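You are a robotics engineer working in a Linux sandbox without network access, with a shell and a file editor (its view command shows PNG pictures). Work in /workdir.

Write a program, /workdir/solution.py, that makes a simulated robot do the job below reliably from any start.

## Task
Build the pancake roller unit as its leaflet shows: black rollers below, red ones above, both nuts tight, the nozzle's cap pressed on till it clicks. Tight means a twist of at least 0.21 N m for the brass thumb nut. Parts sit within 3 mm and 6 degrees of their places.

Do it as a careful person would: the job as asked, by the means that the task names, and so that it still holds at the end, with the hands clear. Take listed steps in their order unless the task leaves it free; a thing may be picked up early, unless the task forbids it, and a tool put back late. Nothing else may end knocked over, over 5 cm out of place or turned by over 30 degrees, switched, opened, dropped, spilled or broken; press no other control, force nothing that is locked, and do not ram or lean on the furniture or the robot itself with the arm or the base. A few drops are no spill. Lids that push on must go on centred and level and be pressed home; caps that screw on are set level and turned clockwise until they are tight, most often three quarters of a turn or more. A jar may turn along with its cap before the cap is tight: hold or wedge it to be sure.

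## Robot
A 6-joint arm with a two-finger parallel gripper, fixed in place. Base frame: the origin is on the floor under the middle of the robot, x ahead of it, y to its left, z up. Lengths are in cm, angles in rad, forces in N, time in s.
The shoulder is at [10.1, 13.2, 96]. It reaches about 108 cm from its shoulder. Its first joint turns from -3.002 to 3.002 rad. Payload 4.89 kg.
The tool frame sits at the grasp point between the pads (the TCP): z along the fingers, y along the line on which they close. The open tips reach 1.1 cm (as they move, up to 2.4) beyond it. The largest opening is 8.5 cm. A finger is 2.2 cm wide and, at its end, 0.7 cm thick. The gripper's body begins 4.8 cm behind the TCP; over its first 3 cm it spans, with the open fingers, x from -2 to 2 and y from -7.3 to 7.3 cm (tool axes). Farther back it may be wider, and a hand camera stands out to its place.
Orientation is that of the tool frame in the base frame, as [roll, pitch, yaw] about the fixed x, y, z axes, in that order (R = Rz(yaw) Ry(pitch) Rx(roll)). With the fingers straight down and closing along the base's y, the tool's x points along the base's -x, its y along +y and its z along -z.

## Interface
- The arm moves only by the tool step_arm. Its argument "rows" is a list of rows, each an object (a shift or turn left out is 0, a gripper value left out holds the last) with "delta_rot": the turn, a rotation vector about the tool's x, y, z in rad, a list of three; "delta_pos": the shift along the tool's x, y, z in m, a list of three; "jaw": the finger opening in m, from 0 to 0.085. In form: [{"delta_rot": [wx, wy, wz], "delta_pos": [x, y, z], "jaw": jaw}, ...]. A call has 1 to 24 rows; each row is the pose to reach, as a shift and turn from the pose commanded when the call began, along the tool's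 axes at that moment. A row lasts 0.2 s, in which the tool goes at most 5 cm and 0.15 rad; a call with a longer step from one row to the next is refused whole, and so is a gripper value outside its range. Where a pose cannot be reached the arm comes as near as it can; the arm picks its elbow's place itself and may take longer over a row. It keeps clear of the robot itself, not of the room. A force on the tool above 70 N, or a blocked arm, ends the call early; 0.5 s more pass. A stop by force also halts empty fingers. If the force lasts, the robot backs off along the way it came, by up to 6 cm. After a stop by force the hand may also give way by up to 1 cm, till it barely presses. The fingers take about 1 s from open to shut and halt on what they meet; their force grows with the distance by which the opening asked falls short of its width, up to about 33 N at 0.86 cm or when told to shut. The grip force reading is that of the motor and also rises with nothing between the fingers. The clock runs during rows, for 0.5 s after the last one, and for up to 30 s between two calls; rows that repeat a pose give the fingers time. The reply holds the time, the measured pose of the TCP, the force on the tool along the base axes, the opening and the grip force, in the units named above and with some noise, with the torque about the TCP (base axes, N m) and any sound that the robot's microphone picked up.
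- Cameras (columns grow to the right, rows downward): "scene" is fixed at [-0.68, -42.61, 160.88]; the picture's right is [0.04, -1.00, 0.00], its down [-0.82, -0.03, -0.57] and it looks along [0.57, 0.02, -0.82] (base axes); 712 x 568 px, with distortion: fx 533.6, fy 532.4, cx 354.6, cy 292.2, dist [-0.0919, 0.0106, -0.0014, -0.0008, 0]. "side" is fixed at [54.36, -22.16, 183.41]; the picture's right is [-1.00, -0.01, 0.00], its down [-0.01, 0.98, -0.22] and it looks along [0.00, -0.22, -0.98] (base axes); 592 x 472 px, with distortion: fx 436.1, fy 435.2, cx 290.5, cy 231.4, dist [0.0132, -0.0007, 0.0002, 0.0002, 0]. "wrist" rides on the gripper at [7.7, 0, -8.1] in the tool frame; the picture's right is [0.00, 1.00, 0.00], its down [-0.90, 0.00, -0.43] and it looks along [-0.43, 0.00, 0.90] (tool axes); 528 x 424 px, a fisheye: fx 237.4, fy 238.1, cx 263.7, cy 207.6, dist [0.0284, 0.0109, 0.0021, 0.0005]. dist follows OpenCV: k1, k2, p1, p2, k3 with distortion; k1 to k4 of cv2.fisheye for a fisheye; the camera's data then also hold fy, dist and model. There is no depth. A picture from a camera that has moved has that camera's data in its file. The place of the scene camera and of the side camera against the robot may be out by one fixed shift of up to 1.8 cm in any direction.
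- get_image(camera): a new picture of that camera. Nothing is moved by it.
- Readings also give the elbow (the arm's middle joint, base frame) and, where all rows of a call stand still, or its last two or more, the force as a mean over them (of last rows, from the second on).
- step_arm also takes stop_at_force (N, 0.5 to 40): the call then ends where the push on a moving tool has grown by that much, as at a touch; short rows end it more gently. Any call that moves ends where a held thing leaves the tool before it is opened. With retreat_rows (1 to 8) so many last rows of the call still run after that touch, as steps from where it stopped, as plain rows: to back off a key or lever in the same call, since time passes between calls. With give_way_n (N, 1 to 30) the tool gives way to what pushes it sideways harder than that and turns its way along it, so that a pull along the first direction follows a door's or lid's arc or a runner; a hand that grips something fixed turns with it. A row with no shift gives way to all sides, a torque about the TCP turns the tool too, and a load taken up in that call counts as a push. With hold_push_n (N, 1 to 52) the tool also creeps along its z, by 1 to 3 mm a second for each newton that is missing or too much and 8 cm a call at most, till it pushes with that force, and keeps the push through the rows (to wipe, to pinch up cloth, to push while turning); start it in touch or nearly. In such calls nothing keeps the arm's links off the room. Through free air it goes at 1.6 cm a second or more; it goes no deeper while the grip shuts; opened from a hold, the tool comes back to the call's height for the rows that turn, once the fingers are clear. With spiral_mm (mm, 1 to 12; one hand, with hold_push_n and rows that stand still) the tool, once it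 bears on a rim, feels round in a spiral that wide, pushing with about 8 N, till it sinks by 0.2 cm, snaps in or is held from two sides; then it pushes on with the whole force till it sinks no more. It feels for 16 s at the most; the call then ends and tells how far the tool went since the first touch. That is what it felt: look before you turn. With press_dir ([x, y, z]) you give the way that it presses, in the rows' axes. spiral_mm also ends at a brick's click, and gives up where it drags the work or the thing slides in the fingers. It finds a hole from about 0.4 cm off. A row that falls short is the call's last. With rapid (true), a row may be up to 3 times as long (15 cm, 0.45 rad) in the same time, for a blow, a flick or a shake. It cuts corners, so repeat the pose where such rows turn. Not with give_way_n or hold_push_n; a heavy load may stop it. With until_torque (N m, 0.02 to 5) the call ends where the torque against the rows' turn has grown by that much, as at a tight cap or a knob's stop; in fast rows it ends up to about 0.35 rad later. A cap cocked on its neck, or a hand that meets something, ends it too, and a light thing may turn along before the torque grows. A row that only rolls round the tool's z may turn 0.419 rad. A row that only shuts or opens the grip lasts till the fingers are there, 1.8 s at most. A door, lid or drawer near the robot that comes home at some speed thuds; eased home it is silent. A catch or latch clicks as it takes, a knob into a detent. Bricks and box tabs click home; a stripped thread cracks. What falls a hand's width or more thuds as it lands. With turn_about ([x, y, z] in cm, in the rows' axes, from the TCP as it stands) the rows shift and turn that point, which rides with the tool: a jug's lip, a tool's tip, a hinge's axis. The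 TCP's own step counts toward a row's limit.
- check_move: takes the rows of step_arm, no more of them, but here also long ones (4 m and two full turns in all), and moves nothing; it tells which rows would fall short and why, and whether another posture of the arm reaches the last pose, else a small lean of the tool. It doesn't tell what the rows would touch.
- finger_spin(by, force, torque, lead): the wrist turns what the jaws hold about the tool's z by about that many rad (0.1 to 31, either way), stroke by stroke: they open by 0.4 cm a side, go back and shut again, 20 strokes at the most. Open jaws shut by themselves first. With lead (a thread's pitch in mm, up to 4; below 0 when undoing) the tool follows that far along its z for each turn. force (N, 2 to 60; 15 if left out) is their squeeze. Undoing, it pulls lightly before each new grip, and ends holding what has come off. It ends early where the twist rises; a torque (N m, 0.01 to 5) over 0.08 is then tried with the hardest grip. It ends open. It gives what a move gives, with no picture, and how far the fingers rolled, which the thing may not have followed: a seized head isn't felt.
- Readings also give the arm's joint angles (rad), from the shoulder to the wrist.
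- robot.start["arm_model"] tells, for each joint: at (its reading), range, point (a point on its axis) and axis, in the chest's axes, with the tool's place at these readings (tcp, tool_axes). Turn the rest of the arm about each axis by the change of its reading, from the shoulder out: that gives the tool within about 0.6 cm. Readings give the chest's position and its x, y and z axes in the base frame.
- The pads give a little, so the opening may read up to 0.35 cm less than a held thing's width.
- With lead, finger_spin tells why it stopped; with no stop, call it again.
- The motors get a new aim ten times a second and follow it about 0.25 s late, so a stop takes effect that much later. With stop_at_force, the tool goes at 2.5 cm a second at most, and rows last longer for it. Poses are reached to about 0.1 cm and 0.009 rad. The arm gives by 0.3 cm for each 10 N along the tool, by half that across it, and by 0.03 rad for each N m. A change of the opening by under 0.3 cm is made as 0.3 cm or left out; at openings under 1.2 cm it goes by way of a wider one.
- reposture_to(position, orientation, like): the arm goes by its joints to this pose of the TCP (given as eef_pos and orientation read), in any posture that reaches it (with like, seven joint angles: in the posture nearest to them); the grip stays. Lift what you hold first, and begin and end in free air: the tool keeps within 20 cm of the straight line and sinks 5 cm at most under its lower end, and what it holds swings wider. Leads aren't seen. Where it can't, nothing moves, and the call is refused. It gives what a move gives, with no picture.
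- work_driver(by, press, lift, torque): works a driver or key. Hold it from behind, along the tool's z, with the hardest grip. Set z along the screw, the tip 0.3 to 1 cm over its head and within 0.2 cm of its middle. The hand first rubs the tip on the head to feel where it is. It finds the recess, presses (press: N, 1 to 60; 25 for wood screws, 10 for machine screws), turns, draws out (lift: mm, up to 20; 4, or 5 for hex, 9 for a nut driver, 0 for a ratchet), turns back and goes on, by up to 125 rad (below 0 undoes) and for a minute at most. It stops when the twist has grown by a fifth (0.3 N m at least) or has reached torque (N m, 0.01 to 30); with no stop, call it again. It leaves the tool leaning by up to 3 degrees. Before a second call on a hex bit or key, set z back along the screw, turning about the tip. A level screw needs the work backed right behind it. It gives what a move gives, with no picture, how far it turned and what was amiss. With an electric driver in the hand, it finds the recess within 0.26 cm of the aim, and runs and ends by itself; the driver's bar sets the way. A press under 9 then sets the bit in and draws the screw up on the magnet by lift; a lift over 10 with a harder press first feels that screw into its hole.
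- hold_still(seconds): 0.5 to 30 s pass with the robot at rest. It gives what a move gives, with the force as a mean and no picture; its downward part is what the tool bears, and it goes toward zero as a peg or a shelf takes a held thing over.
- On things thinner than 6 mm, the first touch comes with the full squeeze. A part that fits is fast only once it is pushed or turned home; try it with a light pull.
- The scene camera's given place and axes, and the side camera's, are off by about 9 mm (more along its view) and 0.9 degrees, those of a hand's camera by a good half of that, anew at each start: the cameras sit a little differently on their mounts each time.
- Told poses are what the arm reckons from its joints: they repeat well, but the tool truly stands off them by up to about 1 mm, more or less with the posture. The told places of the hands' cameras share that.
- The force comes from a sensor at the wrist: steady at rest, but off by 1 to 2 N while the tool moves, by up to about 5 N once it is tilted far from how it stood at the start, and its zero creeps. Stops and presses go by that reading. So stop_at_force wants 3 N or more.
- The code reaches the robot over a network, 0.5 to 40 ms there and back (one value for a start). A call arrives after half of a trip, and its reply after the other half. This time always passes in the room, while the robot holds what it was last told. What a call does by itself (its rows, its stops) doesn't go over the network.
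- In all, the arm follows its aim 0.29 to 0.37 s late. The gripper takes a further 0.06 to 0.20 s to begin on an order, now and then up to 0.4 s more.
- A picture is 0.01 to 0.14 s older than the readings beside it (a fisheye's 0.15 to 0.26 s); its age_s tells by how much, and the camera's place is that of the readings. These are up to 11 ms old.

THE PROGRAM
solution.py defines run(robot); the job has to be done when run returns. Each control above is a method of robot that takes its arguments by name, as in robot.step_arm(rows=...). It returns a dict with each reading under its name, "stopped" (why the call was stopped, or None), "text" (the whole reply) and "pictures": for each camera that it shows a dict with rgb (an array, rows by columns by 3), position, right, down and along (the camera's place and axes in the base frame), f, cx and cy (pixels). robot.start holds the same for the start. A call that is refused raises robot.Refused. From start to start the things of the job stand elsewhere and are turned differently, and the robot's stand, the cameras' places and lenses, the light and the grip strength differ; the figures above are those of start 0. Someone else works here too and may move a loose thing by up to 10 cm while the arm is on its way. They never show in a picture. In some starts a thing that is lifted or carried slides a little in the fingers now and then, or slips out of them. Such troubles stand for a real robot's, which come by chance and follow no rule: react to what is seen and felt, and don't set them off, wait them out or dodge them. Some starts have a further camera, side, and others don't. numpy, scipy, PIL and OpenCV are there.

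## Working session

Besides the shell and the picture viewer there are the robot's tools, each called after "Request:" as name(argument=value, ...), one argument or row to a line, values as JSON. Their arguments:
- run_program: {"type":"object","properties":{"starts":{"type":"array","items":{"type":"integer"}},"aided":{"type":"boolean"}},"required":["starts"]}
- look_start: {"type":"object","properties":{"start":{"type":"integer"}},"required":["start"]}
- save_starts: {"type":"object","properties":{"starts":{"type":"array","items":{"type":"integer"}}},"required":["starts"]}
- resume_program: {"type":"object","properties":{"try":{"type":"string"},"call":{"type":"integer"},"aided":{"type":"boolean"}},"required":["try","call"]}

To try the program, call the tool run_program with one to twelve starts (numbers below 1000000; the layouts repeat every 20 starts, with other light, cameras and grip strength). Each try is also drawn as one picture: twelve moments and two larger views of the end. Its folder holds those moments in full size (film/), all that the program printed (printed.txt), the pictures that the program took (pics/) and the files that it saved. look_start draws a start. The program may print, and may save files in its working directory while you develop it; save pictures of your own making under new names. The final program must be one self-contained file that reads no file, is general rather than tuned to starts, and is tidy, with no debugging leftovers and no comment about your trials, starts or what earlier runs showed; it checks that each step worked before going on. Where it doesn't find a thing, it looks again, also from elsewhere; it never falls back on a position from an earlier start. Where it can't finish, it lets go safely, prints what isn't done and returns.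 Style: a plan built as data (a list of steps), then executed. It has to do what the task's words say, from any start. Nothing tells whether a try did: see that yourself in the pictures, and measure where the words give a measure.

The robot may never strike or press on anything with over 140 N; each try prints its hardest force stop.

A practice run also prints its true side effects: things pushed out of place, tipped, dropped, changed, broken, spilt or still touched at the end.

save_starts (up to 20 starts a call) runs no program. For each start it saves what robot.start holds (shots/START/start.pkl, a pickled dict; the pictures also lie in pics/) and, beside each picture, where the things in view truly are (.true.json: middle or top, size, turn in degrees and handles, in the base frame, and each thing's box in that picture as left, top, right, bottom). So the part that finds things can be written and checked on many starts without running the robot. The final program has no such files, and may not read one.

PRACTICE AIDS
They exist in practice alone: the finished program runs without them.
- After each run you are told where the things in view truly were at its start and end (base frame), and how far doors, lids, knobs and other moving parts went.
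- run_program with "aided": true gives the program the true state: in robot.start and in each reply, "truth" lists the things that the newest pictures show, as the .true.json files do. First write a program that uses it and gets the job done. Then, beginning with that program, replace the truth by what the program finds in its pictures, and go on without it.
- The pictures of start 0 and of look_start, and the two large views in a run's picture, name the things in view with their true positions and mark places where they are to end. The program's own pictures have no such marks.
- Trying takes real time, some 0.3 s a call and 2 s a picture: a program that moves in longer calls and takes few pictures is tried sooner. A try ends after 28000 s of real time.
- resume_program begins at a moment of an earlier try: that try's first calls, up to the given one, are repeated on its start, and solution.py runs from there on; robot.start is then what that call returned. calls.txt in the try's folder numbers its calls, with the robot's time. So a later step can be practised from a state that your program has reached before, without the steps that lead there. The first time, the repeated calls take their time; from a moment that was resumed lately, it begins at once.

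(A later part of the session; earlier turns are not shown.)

```bash
cd /workdir && ls -la . src dev && wc -l src/*.py && cat mk.py && cat dev/trace.py
```

```text
.:
total 112
drwxr-xr-x  8 agent agent  4096 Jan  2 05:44 .
drwxr-xr-x 22 root  root   4096 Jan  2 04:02 ..
drwxr-xr-x  2 agent agent  4096 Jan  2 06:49 dev
-rw-r--r--  1 agent agent   484 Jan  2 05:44 mk.py
drwxr-xr-x  2 agent agent  4096 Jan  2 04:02 pics
drwxr-xr-x 43 agent agent  4096 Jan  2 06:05 runs
drwxr-xr-x 22 agent agent  4096 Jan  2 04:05 shots
-rw-r--r--  1 agent agent 66366 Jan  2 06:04 solution.py
drwxr-xr-x  2 agent agent  4096 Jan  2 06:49 src
drwxr-xr-x  3 agent agent  4096 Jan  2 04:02 start0
-rw-r--r--  1 agent agent   850 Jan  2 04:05 t1.py

dev:
total 300
drwxr-xr-x 2 agent agent 4096 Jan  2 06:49 .
drwxr-xr-x 8 agent agent 4096 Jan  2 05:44 ..
-rw-r--r-- 1 agent agent  256 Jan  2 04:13 M0.npy
-rw-r--r-- 1 agent agent  256 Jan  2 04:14 M1.npy
-rw-r--r-- 1 agent agent 1252 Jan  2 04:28 c1.py
-rw-r--r-- 1 agent agent  711 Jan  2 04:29 c2.py
-rw-r--r-- 1 agent agent 1039 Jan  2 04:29 c3.py
-rw-r--r-- 1 agent agent 2119 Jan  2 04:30 c4.py
-rw-r--r-- 1 agent agent 1219 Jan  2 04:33 c5.py
-rw-r--r-- 1 agent agent  480 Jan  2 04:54 c6.py
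-rw-r--r-- 1 agent agent  250 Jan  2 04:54 c7.py
-rw-r--r-- 1 agent agent 1701 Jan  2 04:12 cal0.py
-rw-r--r-- 1 agent agent 1133 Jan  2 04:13 cal1.py
-rw-r--r-- 1 agent agent  432 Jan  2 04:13 cal2.py
-rw-r--r-- 1 agent agent 1972 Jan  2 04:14 cal3.py
-rw-r--r-- 1 agent agent 1092 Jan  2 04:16 cal4.py
-rw-r--r-- 1 agent agent 4112 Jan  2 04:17 cal5.py
-rw-r--r-- 1 agent agent 1843 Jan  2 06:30 data.py
-rw-r--r-- 1 agent agent 4198 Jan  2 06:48 dims.py
-rw-r--r-- 1 agent agent  978 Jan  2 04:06 e1.py
-rw-r--r-- 1 agent agent 1773 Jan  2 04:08 e2.py
-rw-r--r-- 1 agent agent 3287 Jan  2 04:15 e3.py
-rw-r--r-- 1 agent agent  952 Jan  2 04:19 e4.py
-rw-r--r-- 1 agent agent 3542 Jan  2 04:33 found0.pkl
-rw-r--r-- 1 agent agent 3542 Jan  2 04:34 found1.pkl
-rw-r--r-- 1 agent agent 3542 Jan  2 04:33 found10.pkl
-rw-r--r-- 1 agent agent 3542 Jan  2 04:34 found11.pkl
-rw-r--r-- 1 agent agent 3378 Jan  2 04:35 found12.pkl
-rw-r--r-- 1 agent agent 3378 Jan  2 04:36 found13.pkl
-rw-r--r-- 1 agent agent 3542 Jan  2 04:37 found14.pkl
-rw-r--r-- 1 agent agent 3542 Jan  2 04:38 found15.pkl
-rw-r--r-- 1 agent agent 3542 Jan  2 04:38 found16.pkl
-rw-r--r-- 1 agent agent 3214 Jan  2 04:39 found17.pkl
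-rw-r--r-- 1 agent agent 3542 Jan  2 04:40 found18.pkl
-rw-r--r-- 1 agent agent 3542 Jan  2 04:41 found19.pkl
-rw-r--r-- 1 agent agent 3542 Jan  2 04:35 found2.pkl
-rw-r--r-- 1 agent agent 3542 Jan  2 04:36 found3.pkl
-rw-r--r-- 1 agent agent 3542 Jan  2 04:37 found4.pkl
-rw-r--r-- 1 agent agent 3378 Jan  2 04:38 found5.pkl
-rw-r--r-- 1 agent agent 3378 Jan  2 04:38 found6.pkl
-rw-r--r-- 1 agent agent 3214 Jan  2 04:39 found7.pkl
-rw-r--r-- 1 agent agent 3542 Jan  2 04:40 found8.pkl
-rw-r--r-- 1 agent agent 3542 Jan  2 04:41 found9.pkl
-rw-r--r-- 1 agent agent 2375 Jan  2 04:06 geo.py
-rw-r--r-- 1 agent agent  356 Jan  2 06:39 lay.py
-rwxr-xr-x 1 agent agent  527 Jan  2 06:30 lg.sh
-rw-r--r-- 1 agent agent 3589 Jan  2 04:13 lib.py
-rw-r--r-- 1 agent agent  176 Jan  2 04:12 m0.npy
-rw-r--r-- 1 agent agent  644 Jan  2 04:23 mos.py
-rw-r--r-- 1 agent agent 1150 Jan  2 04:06 mot.py
-rw-r--r-- 1 agent agent 6602 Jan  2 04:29 mounts.pkl
-rw-r--r-- 1 agent agent 1301 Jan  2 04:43 p1.py
-rw-r--r-- 1 agent agent 1375 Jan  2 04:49 p2.py
-rw-r--r-- 1 agent agent 1178 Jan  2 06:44 pan2.py
-rw-r--r-- 1 agent agent 1138 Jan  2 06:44 pan3.py
-rw-r--r-- 1 agent agent 1863 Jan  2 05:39 s1.py
-rw-r--r-- 1 agent agent 1270 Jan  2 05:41 s2.py
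-rw-r--r-- 1 agent agent  951 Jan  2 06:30 sc.py
-rw-r--r-- 1 agent agent  401 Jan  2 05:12 sh.py
-rw-r--r-- 1 agent agent 1348 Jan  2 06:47 st1.py
-rw-r--r-- 1 agent agent 1684 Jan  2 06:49 st2.py
-rw-r--r-- 1 agent agent 4736 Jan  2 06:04 trace.py
-rw-r--r-- 1 agent agent  495 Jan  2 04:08 v1.py
-rw-r--r-- 1 agent agent  712 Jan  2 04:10 v2.py
-rw-r--r-- 1 agent agent 1002 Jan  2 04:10 v3.py
-rw-r--r-- 1 agent agent  947 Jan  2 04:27 v4.py
-rw-r--r-- 1 agent agent  495 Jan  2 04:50 v5.py
-rw-r--r-- 1 agent agent  362 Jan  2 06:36 z1.py
-rw-r--r-- 1 agent agent  533 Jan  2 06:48 z2.py
-rw-r--r-- 1 agent agent  643 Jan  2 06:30 z3.py
-rw-r--r-- 1 agent agent 1049 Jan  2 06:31 z4.py

src:
total 96
drwxr-xr-x 2 agent agent  4096 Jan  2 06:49 .
drwxr-xr-x 8 agent agent  4096 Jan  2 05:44 ..
-rw-r--r-- 1 agent agent  1657 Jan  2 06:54 a_geom.py
-rw-r--r-- 1 agent agent  7057 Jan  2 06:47 b_shape.py
-rw-r--r-- 1 agent agent  8985 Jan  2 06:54 c_parts.py
-rw-r--r-- 1 agent agent  6233 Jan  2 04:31 d_view.py
-rw-r--r-- 1 agent agent  7597 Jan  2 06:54 e_fit.py
-rw-r--r-- 1 agent agent  5337 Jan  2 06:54 f_arm.py
-rw-r--r-- 1 agent agent  9258 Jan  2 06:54 g_grip.py
-rw-r--r-- 1 agent agent 23071 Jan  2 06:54 h_job.py
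-rw-r--r-- 1 agent agent  2031 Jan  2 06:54 i_plan.py
   69 src/a_geom.py
  138 src/b_shape.py
  190 src/c_parts.py
  137 src/d_view.py
  157 src/e_fit.py
  140 src/f_arm.py
  203 src/g_grip.py
  467 src/h_job.py
   49 src/i_plan.py
 1550 total
import sys,glob,pickle
src=''.join(open(f).read() for f in sorted(glob.glob('/workdir/src/[a-z]_*.py')))
a=sys.argv[1:]
if a!=['final']:
    st=open(glob.glob(f'/workdir/runs/{a[0]}*/state{a[1]}.pkl')[0],'rb').read() if a else None
    if st: print('resume call',pickle.loads(st)['n'])
    import os
    src+=f'\nHOOK={os.environ.get("HOOK","")!r}\nSTATE={st!r}\nLAST={int(a[2]) if len(a)>2 else 99}\n'+open('/workdir/dev/trace.py').read()
open('/workdir/solution.py','w').write(src)


# dev tracing
import time as _t, pickle as _pk, sys as _sys, builtins as _bi
np.set_printoptions(suppress=True, precision=2, linewidth=200)
_log = open("log.txt", "w"); _short = []
def P(*a): _bi.print(*a, file=_log, flush=True)
def print(*a): P("##", *a); _bi.print(*a)
_fit = fit; _fits = open("fits.pkl", "wb")
_look = Job.look
def _l(self):
    v = _look(self); v.call, v.hand, v.opening = self.robot.n, self.arm.pose, self.arm.opening
    return v
Job.look = _l
_depth = [0]
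def fit(body, views, *a, **k):
    T0 = body.pose; r = _fit(body, views, *a, **k)
    if not _depth[0]:
        d = inv(T0) @ body.pose
        if len(views) == 1:
            _pk.dump(dict(by=_sys._getframe(1).f_code.co_name, kind=body.kind and body.kind.name, T0=T0, T=body.pose, sup=r, call=views[0].call, hand=views[0].hand, opening=views[0].opening), _fits); _fits.flush()
        P(f"    fit {_sys._getframe(1).f_code.co_name} {body.kind.name if body.kind else '-'} n={len(views)} sup={r:.2f} d={d[:3,3]} r={np.degrees(rotvec_of(d)).round(1)}")
    return r
_find = find
def find(kinds, *a, **k):
    _depth[0] += 1
    r = _find(kinds, *a, **k); _depth[0] -= 1
    P("    find", kinds[0].name, [(kinds.index(b.kind), round(float(b.merit), 2), b.pose[:2, 3].round(1).tolist()) for b in r]); return r
def _wrap(name, show=lambda j, r: "", out=P):
    f = getattr(Job, name)
    def g(self, *a, **k):
        r = f(self, *a, **k)
        out(f"  {name} t={self.arm.reply['time']:.0f} #{self.robot.n}", show(self, r)); return r
    setattr(Job, name, g)
_wrap("lower", lambda j, r: f"left={r:.2f} F={j.arm.reply['force']} stop={bool(j.arm.reply['stopped'])}")
_wrap("set_jaw", lambda j, r: f"open={j.arm.opening} g={j.arm.reply['grasp_force']}")
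_wrap("feel_height", lambda j, r: f"bench={j.bench.height:.2f}")
_wrap("calibrate", lambda j, r: f"{j.mount[:3,3]} {rotvec_of(j.mount)*1000} frame {j.bench.middle} {np.degrees(yaw_of(j.bench.frame.pose)):.1f}")
_wrap("sight_frame", lambda j, r: f"{r}")
_wrap("set_down", lambda j, r: f"{j.bench.loose[-1].pose[:3,3]}", print)
_wrap("feel_in", lambda j, r: f"F={j.arm.reply['force']} {j.arm.reply['stopped']}", print)
_wrap("plan_hold", lambda j, r: f"{r[0].kind.name} {r[0].pose[:2,3]} pitch={np.arcsin(r[1].hand[2,0]):.2f} off={r[1].tool[0,3]:.1f} open={r[1].opening:.1f} on={r[1].gets_on}")
_follow = Arm.follow
def _f(self, path, jaw=None, rest=0, **o):
    r = _follow(self, path, jaw, rest, **o)
    P(f"      err {len(path)} rest={rest} {int(r)} {(self.pose - self.aim)[:3,3]} {np.degrees(rotvec_of(self.pose @ inv(self.aim)))}")
    return r
class _Robot:
    def __init__(s, r): s.r = r; s.n = 0; s.start = r.start; s.Refused = r.Refused
    def __getattr__(s, k):
        f = getattr(s.r, k)
        def g(*a, **kw):
            s.n += 1; r = f(*a, **kw)
            if k != "get_image":
                if k != "step_arm" or "spiral_mm" in kw or "out of reach" in r["text"] or r.get("heard") or (r["stopped"] and "as much as was asked" not in r["stopped"]):
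                    P("   !", s.n, k, r["stopped"], r.get("heard"), r["eef_pos"], r["grip_width"], r["text"][:r["text"].find("time:")][:400].replace("\n", " | "))
            return r
        return g
_build = Job.build
def _b(self, step, *a, **k):
    i = PLAN.index(step); P(f"STEP {i} {step.kind.name} #{self.robot.n} t={self.arm.reply['time']:.0f} cpu={_t.process_time():.0f}"); b = self.bench
    _K = [None, FRAME, LEAFLET, STAND, *GRIPS]
    enc = lambda L: [(b.kind.name if b.kind else None, b.pose, _K.index(b.kind)) for b in L]
    _pk.dump(dict(i=i, n=self.robot.n, mount=self.mount, bench=b.height, aim=self.arm.aim, top=b.worktop.hull, fixed=enc([b.frame] + b.fixed), loose=enc(b.loose), built=enc(b.built)), open(f"state{i}.pkl", "wb"))
    return _build(self, step, *a, **k)
Job.build = _b
_run = run
def run(robot):
    robot = _Robot(robot)
    if STATE:
        S = _pk.loads(STATE); _K = [None, FRAME, LEAFLET, STAND, *GRIPS]; KN = {k.name: k for k in _K[:0:-1]}; robot.n = S["n"]
        def survey(self):
            dec = lambda L: [Body((k := (_K[e[2]] if e[0].startswith("fallen") else KN[e[0]])).shape, e[1], k) if e[0] else Body(cradle_shape(), e[1]) for e in L]
            b = self.bench; self.mount[:] = S["mount"]; b.height = S["bench"]; self.arm.aim = S["aim"]
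            b.fixed, b.loose, b.built = dec(S["fixed"]), dec(S["loose"]), dec(S["built"]); b.frame = b.fixed.pop(0)
            b.worktop = Shape().prism(cv2.convexHull(np.float32(S['top'][:, :2]))[:, 0], (X, Y, Z), 50, 99, False)
        Job.survey = survey
        _b2 = Job.build
        Job.build = lambda self, step, *a, **k: _b2(self, step, *a, **k) if S["i"] <= PLAN.index(step) < LAST else None
    exec(HOOK, globals())
    _run(robot)
```

```bash
cd /workdir && cat src/a_geom.py src/b_shape.py src/c_parts.py src/d_view.py
```

```text
"""Builds the pancake roller unit in the order of its leaflet.

Lengths are in cm, angles in rad, poses are 4 x 4 matrices in the base frame.
Parts are found by colour and outline, then measured by fitting their edges in
pictures of the hand camera, whose mount is calibrated on the way.
"""
from contextlib import suppress
from copy import copy
from dataclasses import dataclass, replace
from functools import cached_property, lru_cache
from itertools import islice, product

import cv2
import numpy as np
from scipy.spatial.transform import Rotation

X, Y, Z = np.eye(3)


# ---------------------------------------------------------------- geometry

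def pose(p=(0, 0, 0), yaw=0.0, rotvec=None):
    T = np.eye(4)
    T[:3, :3] = Rotation.from_rotvec(yaw * Z if rotvec is None else rotvec).as_matrix()
    T[:3, 3] = p
    return T


def shifted(T, by):
    """The pose T moved along the base axes."""
    return pose(by) @ T


def inv(T):
    return np.linalg.inv(T)


def apply(T, points):
    return np.asarray(points, float) @ T[:3, :3].T + T[:3, 3]


def rotvec_of(R):
    return Rotation.from_matrix(R[:3, :3]).as_rotvec()


def yaw_of(T):
    return np.arctan2(T[1, 0], T[0, 0])


def wrap(angle, period=2 * np.pi):
    return (angle + period / 2) % period - period / 2


def norm(v):
    return np.linalg.norm(v, axis=-1)


def unit(v):
    return v / (norm(v)[..., None] + 1e-12)


def heading(yaw):
    return np.array([np.cos(yaw), np.sin(yaw), 0.0])


def hand_pose(p, yaw, pitch=0.0):
    """Fingers down with the camera's side towards yaw; pitch raises that side."""
    return pose(p, yaw) @ pose(rotvec=np.pi * X) @ pose(rotvec=pitch * Y)


# ------------------------------------------------------------------ shapes

class Shape:
    """Convex solids that hide and collide, and the edges that a picture shows."""

    def __init__(self, spacing=0.4):
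        self.spacing = spacing
        self.solids = []
        self.hull = np.zeros((0, 3))
        self.cones = []
        self.edges = np.zeros((0, 4, 3))

    def _edge(self, points, tangent, normal_a, normal_b):
        rows = np.stack(np.broadcast_arrays(points, tangent, normal_a, normal_b), 1)
        self.edges = np.concatenate([self.edges, rows])

    def line(self, a, b, normal_a, normal_b):
        a, b = np.array(a, float), np.array(b, float)
        count = max(1, int(norm(b - a) / self.spacing))
        steps = (np.arange(count)[:, None] + 1.0) / (count + 1)
        self._edge(a + steps * (b - a), unit(b - a), normal_a, normal_b)
        return self

    def outline(self, polygon, axes, low, high):
        """Edges of an anticlockwise polygon in axes[:2], drawn out along axes[2]."""
        u, v, w = axes
        points = np.array(polygon, float) @ np.array([u, v])
        sides = unit(np.roll(points, -1, 0) - points)
        normals = np.cross(sides, np.cross(u, v))
        for i, a in enumerate(points):
            b = points[(i + 1) % len(points)]
            self.line(a + low * w, b + low * w, normals[i], -w)
            self.line(a + high * w, b + high * w, normals[i], w)
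            if sides[i] @ sides[i - 1] < 0.87:
                self.line(a + low * w, a + high * w, normals[i], normals[i - 1])
        return self

    def prism(self, polygon, axes, low, high, edges=True):
        u, v, w = axes
        points = np.array(polygon, float) @ np.array([u, v])
        normals = np.cross(unit(np.roll(points, -1, 0) - points), np.cross(u, v))
        self.solids.append((np.vstack([normals, w, -w]),
                            np.r_[(normals * points).sum(1), high, -low]))
        ends = [points + low * w, points + high * w]
        for a, b in [ends] + [(end, np.roll(end, 1, 0)) for end in ends]:
            count = int(min(norm(b - a).max(), 24)) + 2
            self.hull = np.vstack([self.hull, *np.linspace(a, b, count)])
        self.hull = np.vstack([self.hull, np.mean(ends, (0, 1))])
        return self.outline(polygon, axes, low, high) if edges else self

    def box(self, xs, ys, zs, edges=True):
        polygon = [(xs[0], ys[0]), (xs[1], ys[0]), (xs[1], ys[1]), (xs[0], ys[1])]
        return self.prism(polygon, (X, Y, Z), *zs, edges=edges)

    def circle(self, centre, radius, axis=Z, faces=((0, 1), (0, 1))):
        """The edge between two faces, whose normals are given outwards and along the axis."""
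        count = max(12, int(2 * np.pi * radius / self.spacing))
        angles = 2 * np.pi * (np.arange(count)[:, None] + 0.5) / count
        out = np.cos(angles) * Y + np.sin(angles) * np.cross(axis, Y)
        self._edge(np.array(centre) + radius * out, np.cross(axis, out), *(a * out + b * axis for a, b in faces))
        return self

    def lathe(self, profile, centre=(0, 0, 0), axis=Z):
        """A round solid whose profile, as (radius, height), is given from the bottom up."""
        centre, side = np.array(centre, float), np.cross(axis, Y)
        points = np.array([(0, profile[0][1]), *profile, (0, profile[-1][1])], float)
        normals = unit(np.diff(points, axis=0))[:, ::-1] * [1, -1]
        angles = np.arange(12) * np.pi / 6
        for i, (radius, height) in enumerate(profile):
            self.circle(centre + height * axis, radius, axis, normals[i:i + 2])
        for (below, low), (above, high) in zip(profile, profile[1:]):
            if high > low:
                ring = min(below, above) * np.c_[np.cos(angles), np.sin(angles)] + [centre @ Y, centre @ side]
                self.prism(ring, (Y, side, axis), low, high, False)
            if high > low + 0.45:
                self.cones.append((centre + low * axis, centre + high * axis, below, above))
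        return self

    def moved(self, T):
        shape, R = Shape(self.spacing), T[:3, :3]
        shape.solids = [(normals @ R.T, offsets + normals @ R.T @ T[:3, 3]) for normals, offsets in self.solids]
        shape.hull = apply(T, self.hull)
        shape.cones = [(apply(T, start), apply(T, end), *radii) for start, end, *radii in self.cones]
        shape.edges = self.edges @ R.T + np.outer([1, 0, 0, 0], T[:3, 3])
        return shape

    def samples(self, eye):
        """Edge points that face the eye, their directions, and their outward sides."""
        points, tangents, a, b = self.edges.transpose(1, 0, 2)
        sight = unit(eye - points)
        face_a, face_b = (a * sight).sum(1), (b * sight).sum(1)
        keep = np.maximum(face_a, face_b) > 0.05
        rim = np.minimum(face_a, face_b) < 0.05
        found = [(points[keep], tangents[keep], ((a + b) * rim[:, None])[keep])]
        for start, end, below, above in self.cones:
            axis, length = unit(end - start), norm(end - start)
            level = (eye - start) @ axis
            across = eye - start - level * axis
            near = (below + (above - below) * level / length) / (norm(across) + 1e-9)
            if abs(near) > 0.77:
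                continue
            count = max(2, int(length / self.spacing))
            steps = (np.arange(count)[:, None] + 1.0) / (count + 1)
            for sign in (-1, 1):
                out = near * unit(across) + sign * np.sqrt(1 - near ** 2) * np.cross(axis, unit(across))
                a, b = start + below * out, end + above * out
                found.append((a + steps * (b - a), np.tile(unit(b - a), (count, 1)), np.tile(out, (count, 1))))
        return [np.concatenate(column) for column in zip(*found)]

    def hides(self, eye, points, margin):
        """Which points lie behind the solids, grown by margin, as seen from the eye."""
        hidden = np.zeros(len(points), bool)
        for normals, offsets in self.solids:
            slope = (points - eye) @ normals.T
            room = offsets + margin - normals @ eye
            reach = room / np.where(np.abs(slope) < 1e-9, 1e-9, slope)
            enter = np.where(slope < 0, reach, 0).max(1)
            leave = np.where(slope >= 0, reach, 1).min(1)
            hidden |= enter < np.minimum(leave, 1)
        return hidden

    def distance(self, points):
        """About how far each point lies outside the solids."""
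        gaps = [(points @ normals.T - offsets).max(1) for normals, offsets in self.solids]
        return np.min(gaps, 0)


def clearance(shape, T, others):
    """The smallest gap between a shape at T and the other bodies, up to 3 cm."""
    gaps = [3.0]
    for other in others:
        between = inv(T) @ other.pose
        for solid, points in ((shape, apply(between, other.shape.hull)),
                              (other.shape, apply(inv(between), shape.hull))):
            near = ((points > solid.hull.min(0) - 3) & (points < solid.hull.max(0) + 3)).all(1)
            gaps.append(solid.distance(points[near]).min(initial=3))
    return min(gaps)


# ------------------------------------------------------- the kit and the hand

WALL_TOP, WALL_Y, WALL_HALF, WALL_END, FLOOR = 9.85, 6.2, 0.4, 10.2, 1.0
ROLLER_X, WIPER_X, PIN_X, STUD_TOP, PIN_TOP = 4.8, 7.45, 9.2, 13.2, 11.3
WIPER_END, CAP_TOP, FINGER_HALF = 6.85, 1.9, 1.12
SIDES = (-1, 1)
SLOTS = ((WIPER_X, 0.37, 7.05), (ROLLER_X, 0.58, 4.55), (-ROLLER_X, 0.58, 4.55))


def both(half):
    return -half, half


def frame_shape():
    shape = Shape(0.5).box(both(10.8), both(7.5), (0, FLOOR), False)
    for side in (-1, 1):
        ys = side * WALL_Y - WALL_HALF, side * WALL_Y + WALL_HALF
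        profile, end = [(-WALL_END, FLOOR), (WALL_END, FLOOR), (WALL_END, WALL_TOP)], WALL_END
        for x, half, bottom in SLOTS:
            flank = [(half + 0.15, WALL_TOP), (half, WALL_TOP - 0.3), (half, bottom)]
            profile += [(x + dx, z) for dx, z in flank] + [(x - dx, z) for dx, z in flank[::-1]]
            shape.box((x + half, end), ys, (0, WALL_TOP), False)
            shape.box((x - half - 0.1, x + half + 0.1), ys, (0, bottom), False)
            end = x - half
        shape.box((-WALL_END, end), ys, (0, WALL_TOP), False)
        shape.outline(profile + [(-WALL_END, WALL_TOP)], (X, Z, Y), *ys)
        for x, top in ((-PIN_X, PIN_TOP), (0, STUD_TOP), (PIN_X, PIN_TOP)):
            shape.lathe([(0.3, WALL_TOP), (0.3, top)], (x, side * WALL_Y, 0))
        shape.box((side * 8.95 - 0.25, side * 8.95 + 0.25), both(2.9), (FLOOR, 1.6), False)
    return shape


def pan_shape():
    shape = Shape().box(both(2.97), both(0.29), (0.47, 1.76)).box(both(5), both(8), (0, 0.47), False)
    for side, (out, along, half, length) in product(SIDES, ((X, Y, 5.39, 8.47), (Y, X, 8.47, 5.39))):
        out, end, inner = side * out, (length - 0.7) * along, half - 0.15
        wall = [(inner, -length), (half, -length), (half, length), (inner, length)]
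        shape.prism(wall, (out, along, Z), 0.1, 1.35, False)
        for reach, height, faces in ((half + 0.02, 0.1, (out, -Z)), (half, 1.45, (Z, out)), (inner, 1.45, (Z, -out))):
            middle = reach * out + height * Z
            shape.line(middle - end, middle + end, *faces)
    return shape


def roller_shape():
    half = [(1.81, 4.88), (1.57, 5.04), (0.61, 5.04), (0.61, 5.6), (0.44, 5.6), (0.44, 7.49)]
    return Shape().lathe([(radius, -x) for radius, x in half[::-1]] + half, axis=X)


def cradle_shape():
    """The piece of rack round one roller."""
    shape = Shape().box(both(7.0), both(3.1), (-2.5, -2.1), False)
    return shape.box((5.6, 7.0), both(3.1), (-2.5, -0.6), False).box((-7.0, -5.6), both(3.1), (-2.5, -0.6), False)


def spacer_shape():
    flank = [(0.36, 0), (0.5, 0.22), (0.5, 2.98), (0.36, 3.2)]
    flange = [(0.6, 0.38), (0.84, 0.38), (0.84, 2.82), (0.6, 2.82), (0.47, 2.57), (0.47, 0.63)]
    shape = Shape(0.2).prism(flank + [(-x, z) for x, z in flank[::-1]], (X, Z, Y), *both(0.47))
    return shape.prism(flange, (Y, Z, X), *both(1.09)).prism(flange, (-Y, Z, X), *both(1.09))


def wiper_shape():
    shape = Shape(0.3).box(both(5.13), both(0.59), (0, 2.66))
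    return shape.box((5.13, WIPER_END), both(0.29), (0.1, 2.66)).box((-WIPER_END, -5.13), both(0.29), (0.1, 2.66))


def bar_shape(half_length, half_width, holes):
    shape = Shape(0.3).box(both(half_length), both(half_width), (0, 1.0))
    for x, radius in holes:
        shape.circle((x, 0, 1.0), radius)
    return shape


def round_shape(*profile, top_hole=0.0, bottom_hole=0.0):
    shape = Shape(0.25).lathe(profile)
    for radius, height, side in ((top_hole, profile[-1][1], 1), (bottom_hole, 0, -1)):
        if radius:
            shape.circle((0, 0, height), radius, faces=((0, side), (0, side)))
    return shape


def nozzle_shape():
    return round_shape((0.38, 0), (0.78, 0.74), (0.78, 2.13), (1.46, 2.13), (1.46, 3.22), (1.4, 3.4),
                       (0.79, 3.4), (0.79, 4.6), (0.68, 4.8))


def nut_shape():
    return round_shape((0.86, 0), (0.86, 0.65), (1.37, 0.65), (1.37, 1.6), top_hole=0.28, bottom_hole=0.28)


def stand_shape():
    return round_shape((2.4, 0), (2.4, 0.4), (1.1, 0.4), (1.1, 2.9), top_hole=0.8)


def leaflet_shape():
    shape = Shape(1.0).prism([(0, 0), (0, 0.5), (-16.5, 29.1), (-17, 0)], (Y, Z, X), -21.07, 21.07, False)
    face = unit(np.array([0, 28.6, 16.5]))
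    corners = [(-21.07, -16.5, 29.1), (-21.07, 0, 0.5), (21.07, 0, 0.5), (21.07, -16.5, 29.1)]
    for a, b in zip(corners, corners[1:]):
        shape.line(a, b, face, face)
    return shape


def tip_reach(opening):
    """How far the fingertips stand beyond the TCP."""
    return np.sqrt(5.7 ** 2 - (opening / 2 - 0.6) ** 2) - 3.28


@lru_cache(maxsize=None)
def hand_shape(opening, camera=True):
    """Fingers, links, palm and camera in the tool frame."""
    gap, tip = opening / 2, tip_reach(opening)
    finger = [(gap, tip), (gap, tip - 3.8), (gap + 1.5, tip - 3.8), (gap + 1.3, tip - 1.0), (gap + 0.7, tip)]
    inner = [(gap, tip - 4.1), (0.7, -8.5), (2.2, -8.5), (gap + 1.5, tip - 4.1)]
    outer = [(gap + 1.3, tip - 3.7), (gap + 0.5, tip - 4.8), (3.0, -9.0), (6.8, -9.0), (6.3 + gap / 7, -6.0 - gap / 2),
             (gap + 3.0, tip - 4.6)]
    shape = Shape()
    for side in (Y, -Y):
        for polygon, half in ((finger, FINGER_HALF), (inner, 1.95), (outer, 1.3)):
            shape.prism(cv2.convexHull(np.float32(polygon))[:, 0], (side, Z, X), -half, half, False)
    shape.prism([(-2, -7), (-3.7, -10), (-3.7, -22), (3.7, -22), (3.7, -10), (2, -7)], (X, Z, Y), -3.9, 3.9, False)
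    if camera:
        shape.box((-5.4, -3), both(2.7), (-16, -8), False).box((3.7, 6.3), both(1.2), (-14, -10.2), False)
        shape.box((6.3, 10), both(1.8), (-12, -7.4), False)
    return shape


@dataclass(eq=False)
class Kind:
    """A sort of thing, with its origin under its middle (a roller's on its axis)."""
    name: str
    shape: Shape
    level: float  # height of the outline by which it is found
    colour: tuple  # ranges of log red/green, log blue/green and log lightness
    period: float = np.pi  # the turn after which it looks the same; 0 if round
    rest: float = 0.0  # height of its origin above the bench where it is kept
    least: float = 2.05  # the merit that a find needs
    righted: "Kind" = None  # if it has fallen over: what it is once stood up
    fall: np.ndarray = None  # and the pose of that in it

    @property
    def upright(self):
        return self.righted.upright if self.righted else self

    @property
    def radius(self):
        return norm(self.shape.hull[:, :2]).max()


def fallen(kind, stance, level, period, spin=0.0, tilt=np.pi / 2):
    """The kind, spun about its axis and then tipped over with its top towards -x."""
    turn = pose(rotvec=-tilt * Y) @ pose(yaw=spin)
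    hull = apply(turn, kind.shape.hull)
    fall = shifted(turn, [-(hull[:, 0].min() + hull[:, 0].max()) / 2, 0, -hull[:, 2].min()])
    return replace(kind, name=f"{kind.upright.name} {stance}", shape=kind.shape.moved(fall), level=level,
                   period=period, righted=kind, fall=fall)


ANY = (-9, 9)
GREY = ((-0.06, 0.08), (-0.08, 0.1))
FRAME = Kind("frame", frame_shape(), WALL_TOP, ((-0.3, -0.1), (-0.1, 0.03), ANY), 2 * np.pi)
LEAFLET = Kind("leaflet", leaflet_shape(), 0.5, ((-0.03, 0.1), (-0.2, -0.04), (0, 9)), 2 * np.pi)
PAN = Kind("crumb pan", pan_shape(), 1.45, (*GREY, ANY))
BLACK = Kind("black roller", roller_shape(), 0.0, (*GREY, (-9, -0.4)), rest=2.5)
RED = Kind("red roller", roller_shape(), 0.0, ((0.45, 9), (-0.35, 0), ANY), rest=2.5)
SPACER = Kind("spacer", spacer_shape(), 2.82, ((-9, -0.12), (0.25, 9), ANY))
WIPER = Kind("wiper", wiper_shape(), 2.66, ((-0.1, 0.25), (-9, -0.35), (-0.4, 9)))
KEEPER = Kind("keeper bar", bar_shape(10.2, 0.9, [(-PIN_X, 0.35), (0, 0.35), (PIN_X, 0.35)]), 1.0,
              (*GREY, (-9, -0.35)), least=2.7)
BRIDGE = Kind("bridge", bar_shape(7.62, 1.72, [(-WALL_Y, 0.35), (0, 0.79), (WALL_Y, 0.35)]), 1.0,
              (*GREY, (0.35, 9)), least=2.6)
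NUT = Kind("thumb nut", nut_shape(), 1.6, ((-0.05, 0.35), (-9, -0.2), ANY), 0)
NOZZLE = Kind("nozzle", nozzle_shape(), 3.4, (*GREY, ANY), 0, least=1.85)
CAP = Kind("cap", round_shape((1.18, 0), (1.18, 1.78), bottom_hole=0.8), 1.78, ((-9, -0.25), (-9, -0.2), ANY), 0)
STAND = Kind("stand", stand_shape(), 2.9, (*GREY, (-9, -0.2)), 0)

SPACER_ON_EDGE = fallen(SPACER, "on its edge", 2.18, np.pi)
SPACER_ON_FACE = fallen(SPACER, "on its face", 1.68, np.pi, spin=np.pi / 2)
WIPER_ON_END = fallen(WIPER, "on its end", 13.66, np.pi)
WIPER_ON_SIDE = fallen(WIPER_ON_END, "on its side", 1.18, np.pi, spin=np.pi / 2)
NUT_ON_SIDE = fallen(NUT, "on its side", 1.37, 2 * np.pi)
NUT_LEANING = fallen(NUT, "leaning", 1.3, 2 * np.pi, tilt=0.9)
NUT_UPSIDE_DOWN = fallen(NUT_ON_SIDE, "upside down", 0.95, 0)
NOZZLE_ON_SIDE = fallen(NOZZLE, "on its side", 1.46, 2 * np.pi)
NOZZLE_LEANING = fallen(NOZZLE, "leaning", 1.55, 2 * np.pi, tilt=1.11)
CAP_ON_SIDE = fallen(CAP, "on its side", 1.18, 2 * np.pi)
CAP_UPSIDE_DOWN = fallen(CAP_ON_SIDE, "upside down", 1.78, 0)

# ---------------------------------------------------------------- pictures

class View:
    """A picture with its lens, its told pose and the correction of its mount."""

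    def __init__(self, picture, mount=None):
        self.rgb = np.asarray(picture["rgb"])[..., :3].astype(np.float32)
        axes = np.array([picture["right"], picture["down"], picture["along"]], float).T
        self.told = pose(picture["position"], rotvec=rotvec_of(axes))
        self.mount = np.eye(4) if mount is None else mount
        self.focal = np.array([picture["f"], picture.get("fy", picture["f"])])
        self.centre = np.array([picture["cx"], picture["cy"]])
        self.dist = np.array(picture.get("dist", np.zeros(5)), float)
        self.fisheye = picture.get("model") == "fisheye"
        self.size = np.array(self.rgb.shape[1::-1])
        self.blockers = []

    @cached_property
    def tints(self):
        """Log red/green, log blue/green and log lightness against the picture's grey."""
        logs = np.log(self.rgb + 8)
        tints = np.dstack([logs[..., 0] - logs[..., 1], logs[..., 2] - logs[..., 1], logs.mean(-1)])
        middling = tints[(self.rgb.min(-1) > 60) & (self.rgb.max(-1) < 225)][::7]
        grey = np.zeros(3)
        for radius in (0.2, 0.12, 0.08):
            near = middling[norm(middling[:, :2] - grey[:2]) < radius]
            grey = np.median(near, 0) if len(near) else np.r_[grey[:2], tints[..., 2].mean()]
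        return (tints - grey).astype(np.float32)

    def likeness(self, colour):
        """For each pixel, how well it fits the ranges of a colour, from 0 to 1."""
        low, high = np.float32(colour).T
        beyond = np.maximum(low - self.tints, self.tints - high) / np.float32([0.05, 0.05, 0.15])
        return np.clip(1 - beyond.max(-1), 0, 1)

    @property
    def pose(self):
        return self.told @ self.mount

    @property
    def eye(self):
        return self.pose[:3, 3]

    def project(self, points):
        x, y, z = np.moveaxis((points - self.eye) @ self.pose[:3, :3], -1, 0)
        if self.fisheye:
            r = np.hypot(x, y) + 1e-9
            angle = np.arctan2(r, z)
            scale = angle * np.polyval(np.r_[self.dist[3::-1], 1], angle ** 2) / r
            flat = x * scale, y * scale
        else:
            z = np.maximum(z, 1e-3)
            x, y = np.clip(x / z, -1.3, 1.3), np.clip(y / z, -1.3, 1.3)
            k1, k2, p1, p2, k3 = self.dist
            r2 = x * x + y * y
            scale = np.polyval([k3, k2, k1, 1], r2)
            flat = (x * scale + 2 * p1 * x * y + p2 * (r2 + 2 * x * x),
                    y * scale + 2 * p2 * x * y + p1 * (r2 + 2 * y * y))
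        return np.stack(flat, -1) * self.focal + self.centre

    def shows(self, points, border=4):
        """Which points lie inside the picture."""
        pixels = self.project(points)
        inside = ((pixels > border) & (pixels < self.size - 1 - border)).all(-1)
        if self.fisheye:
            inside &= norm(pixels - self.centre) < 0.5 * self.size[0] - border
        return inside

    def sees(self, points, others=()):
        """Which points lie inside the picture and are hidden by nothing known."""
        seen = self.shows(points)
        for shape, T, margin in self.blockers + list(others):
            back = inv(T)
            seen[seen] = ~shape.hides(apply(back, self.eye), apply(back, points[seen]), margin)
        return seen

    def sample(self, pixels, image=None):
        pixels = pixels.astype(np.float32)
        return cv2.remap(self.rgb if image is None else image, pixels[..., 0], pixels[..., 1],
                         cv2.INTER_LINEAR, borderMode=cv2.BORDER_REPLICATE)


# ------------------------------------------------------------ edge fitting

STEP = 0.5


class Edges:
    """Contrast along the normals of a shape's edges in one view."""

    def __init__(self, view, shape, T, reach, others=()):
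        points, tangents, outward = shape.samples(apply(inv(T), view.eye))
        points, tangents, outward = apply(T, points), tangents @ T[:3, :3].T, outward @ T[:3, :3].T
        seen = view.sees(points, [(shape, T, -0.03), *others])
        self.view, self.points, self.count = view, points[seen], int(seen.sum())
        self.offsets = np.arange(-reach - STEP, reach + 1.5 * STEP, STEP)
        if not self.count:
            return
        pixels = view.project(self.points)
        slopes = np.stack([(view.project(self.points + 0.01 * e) - pixels) / 0.01 for e in (X, Y, Z)], -1)
        along = unit(np.einsum("nij,nj->ni", slopes, tangents[seen]))
        normal = np.c_[along[:, 1], -along[:, 0]]
        self.gain = np.einsum("ni,nij->nj", normal, slopes)
        side = np.sign((self.gain * outward[seen]).sum(1))
        self.rim = side != 0
        side[~self.rim] = 1
        normal, self.gain = normal * side[:, None], self.gain * side[:, None]
        steps = np.arange(-reach - 2 * STEP, reach + 2.5 * STEP, STEP)
        lines = pixels[:, None] + steps[:, None] * normal[:, None]
        self.colours = sum(view.sample(lines + k * along[:, None]) for k in (-1, 0, 1)) / 3
        level = np.sqrt(self.colours + 20) * 20
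        self.contrast = norm(level[:, 2:] - level[:, :-2]) / np.sqrt(3)

    def peaks(self, spread):
        """The offset of the likeliest edge on each normal, and how much it counts."""
        c, rows = self.contrast, np.arange(self.count)
        crest = (c[:, 1:-1] >= c[:, :-2]) & (c[:, 1:-1] > c[:, 2:])
        worth = crest * np.sqrt(c[:, 1:-1]) * np.exp(-0.5 * (self.offsets[1:-1] / spread) ** 2)
        i = worth.argmax(1) + 1
        left, top, right = c[rows, i - 1], c[rows, i], c[rows, i + 1]
        fine = 0.5 * (left - right) / np.minimum(left - 2 * top + right, -1e-6)
        weight = np.clip((top - 2.5) / 6, 0, 1) * (worth.max(1) > 0)
        return self.offsets[i] + STEP * np.clip(fine, -1, 1), weight

    def by_body(self, T):
        """Pixels per shift and turn of the body, along its own axes."""
        R = T[:3, :3]
        return np.hstack([self.gain @ R, np.cross(self.points - T[:3, 3], self.gain) @ R])

    def by_mount(self):
        return -self.by_body(self.view.pose)


def nudge(T, twist):
    return T @ pose(twist[:3], rotvec=twist[3:])
```

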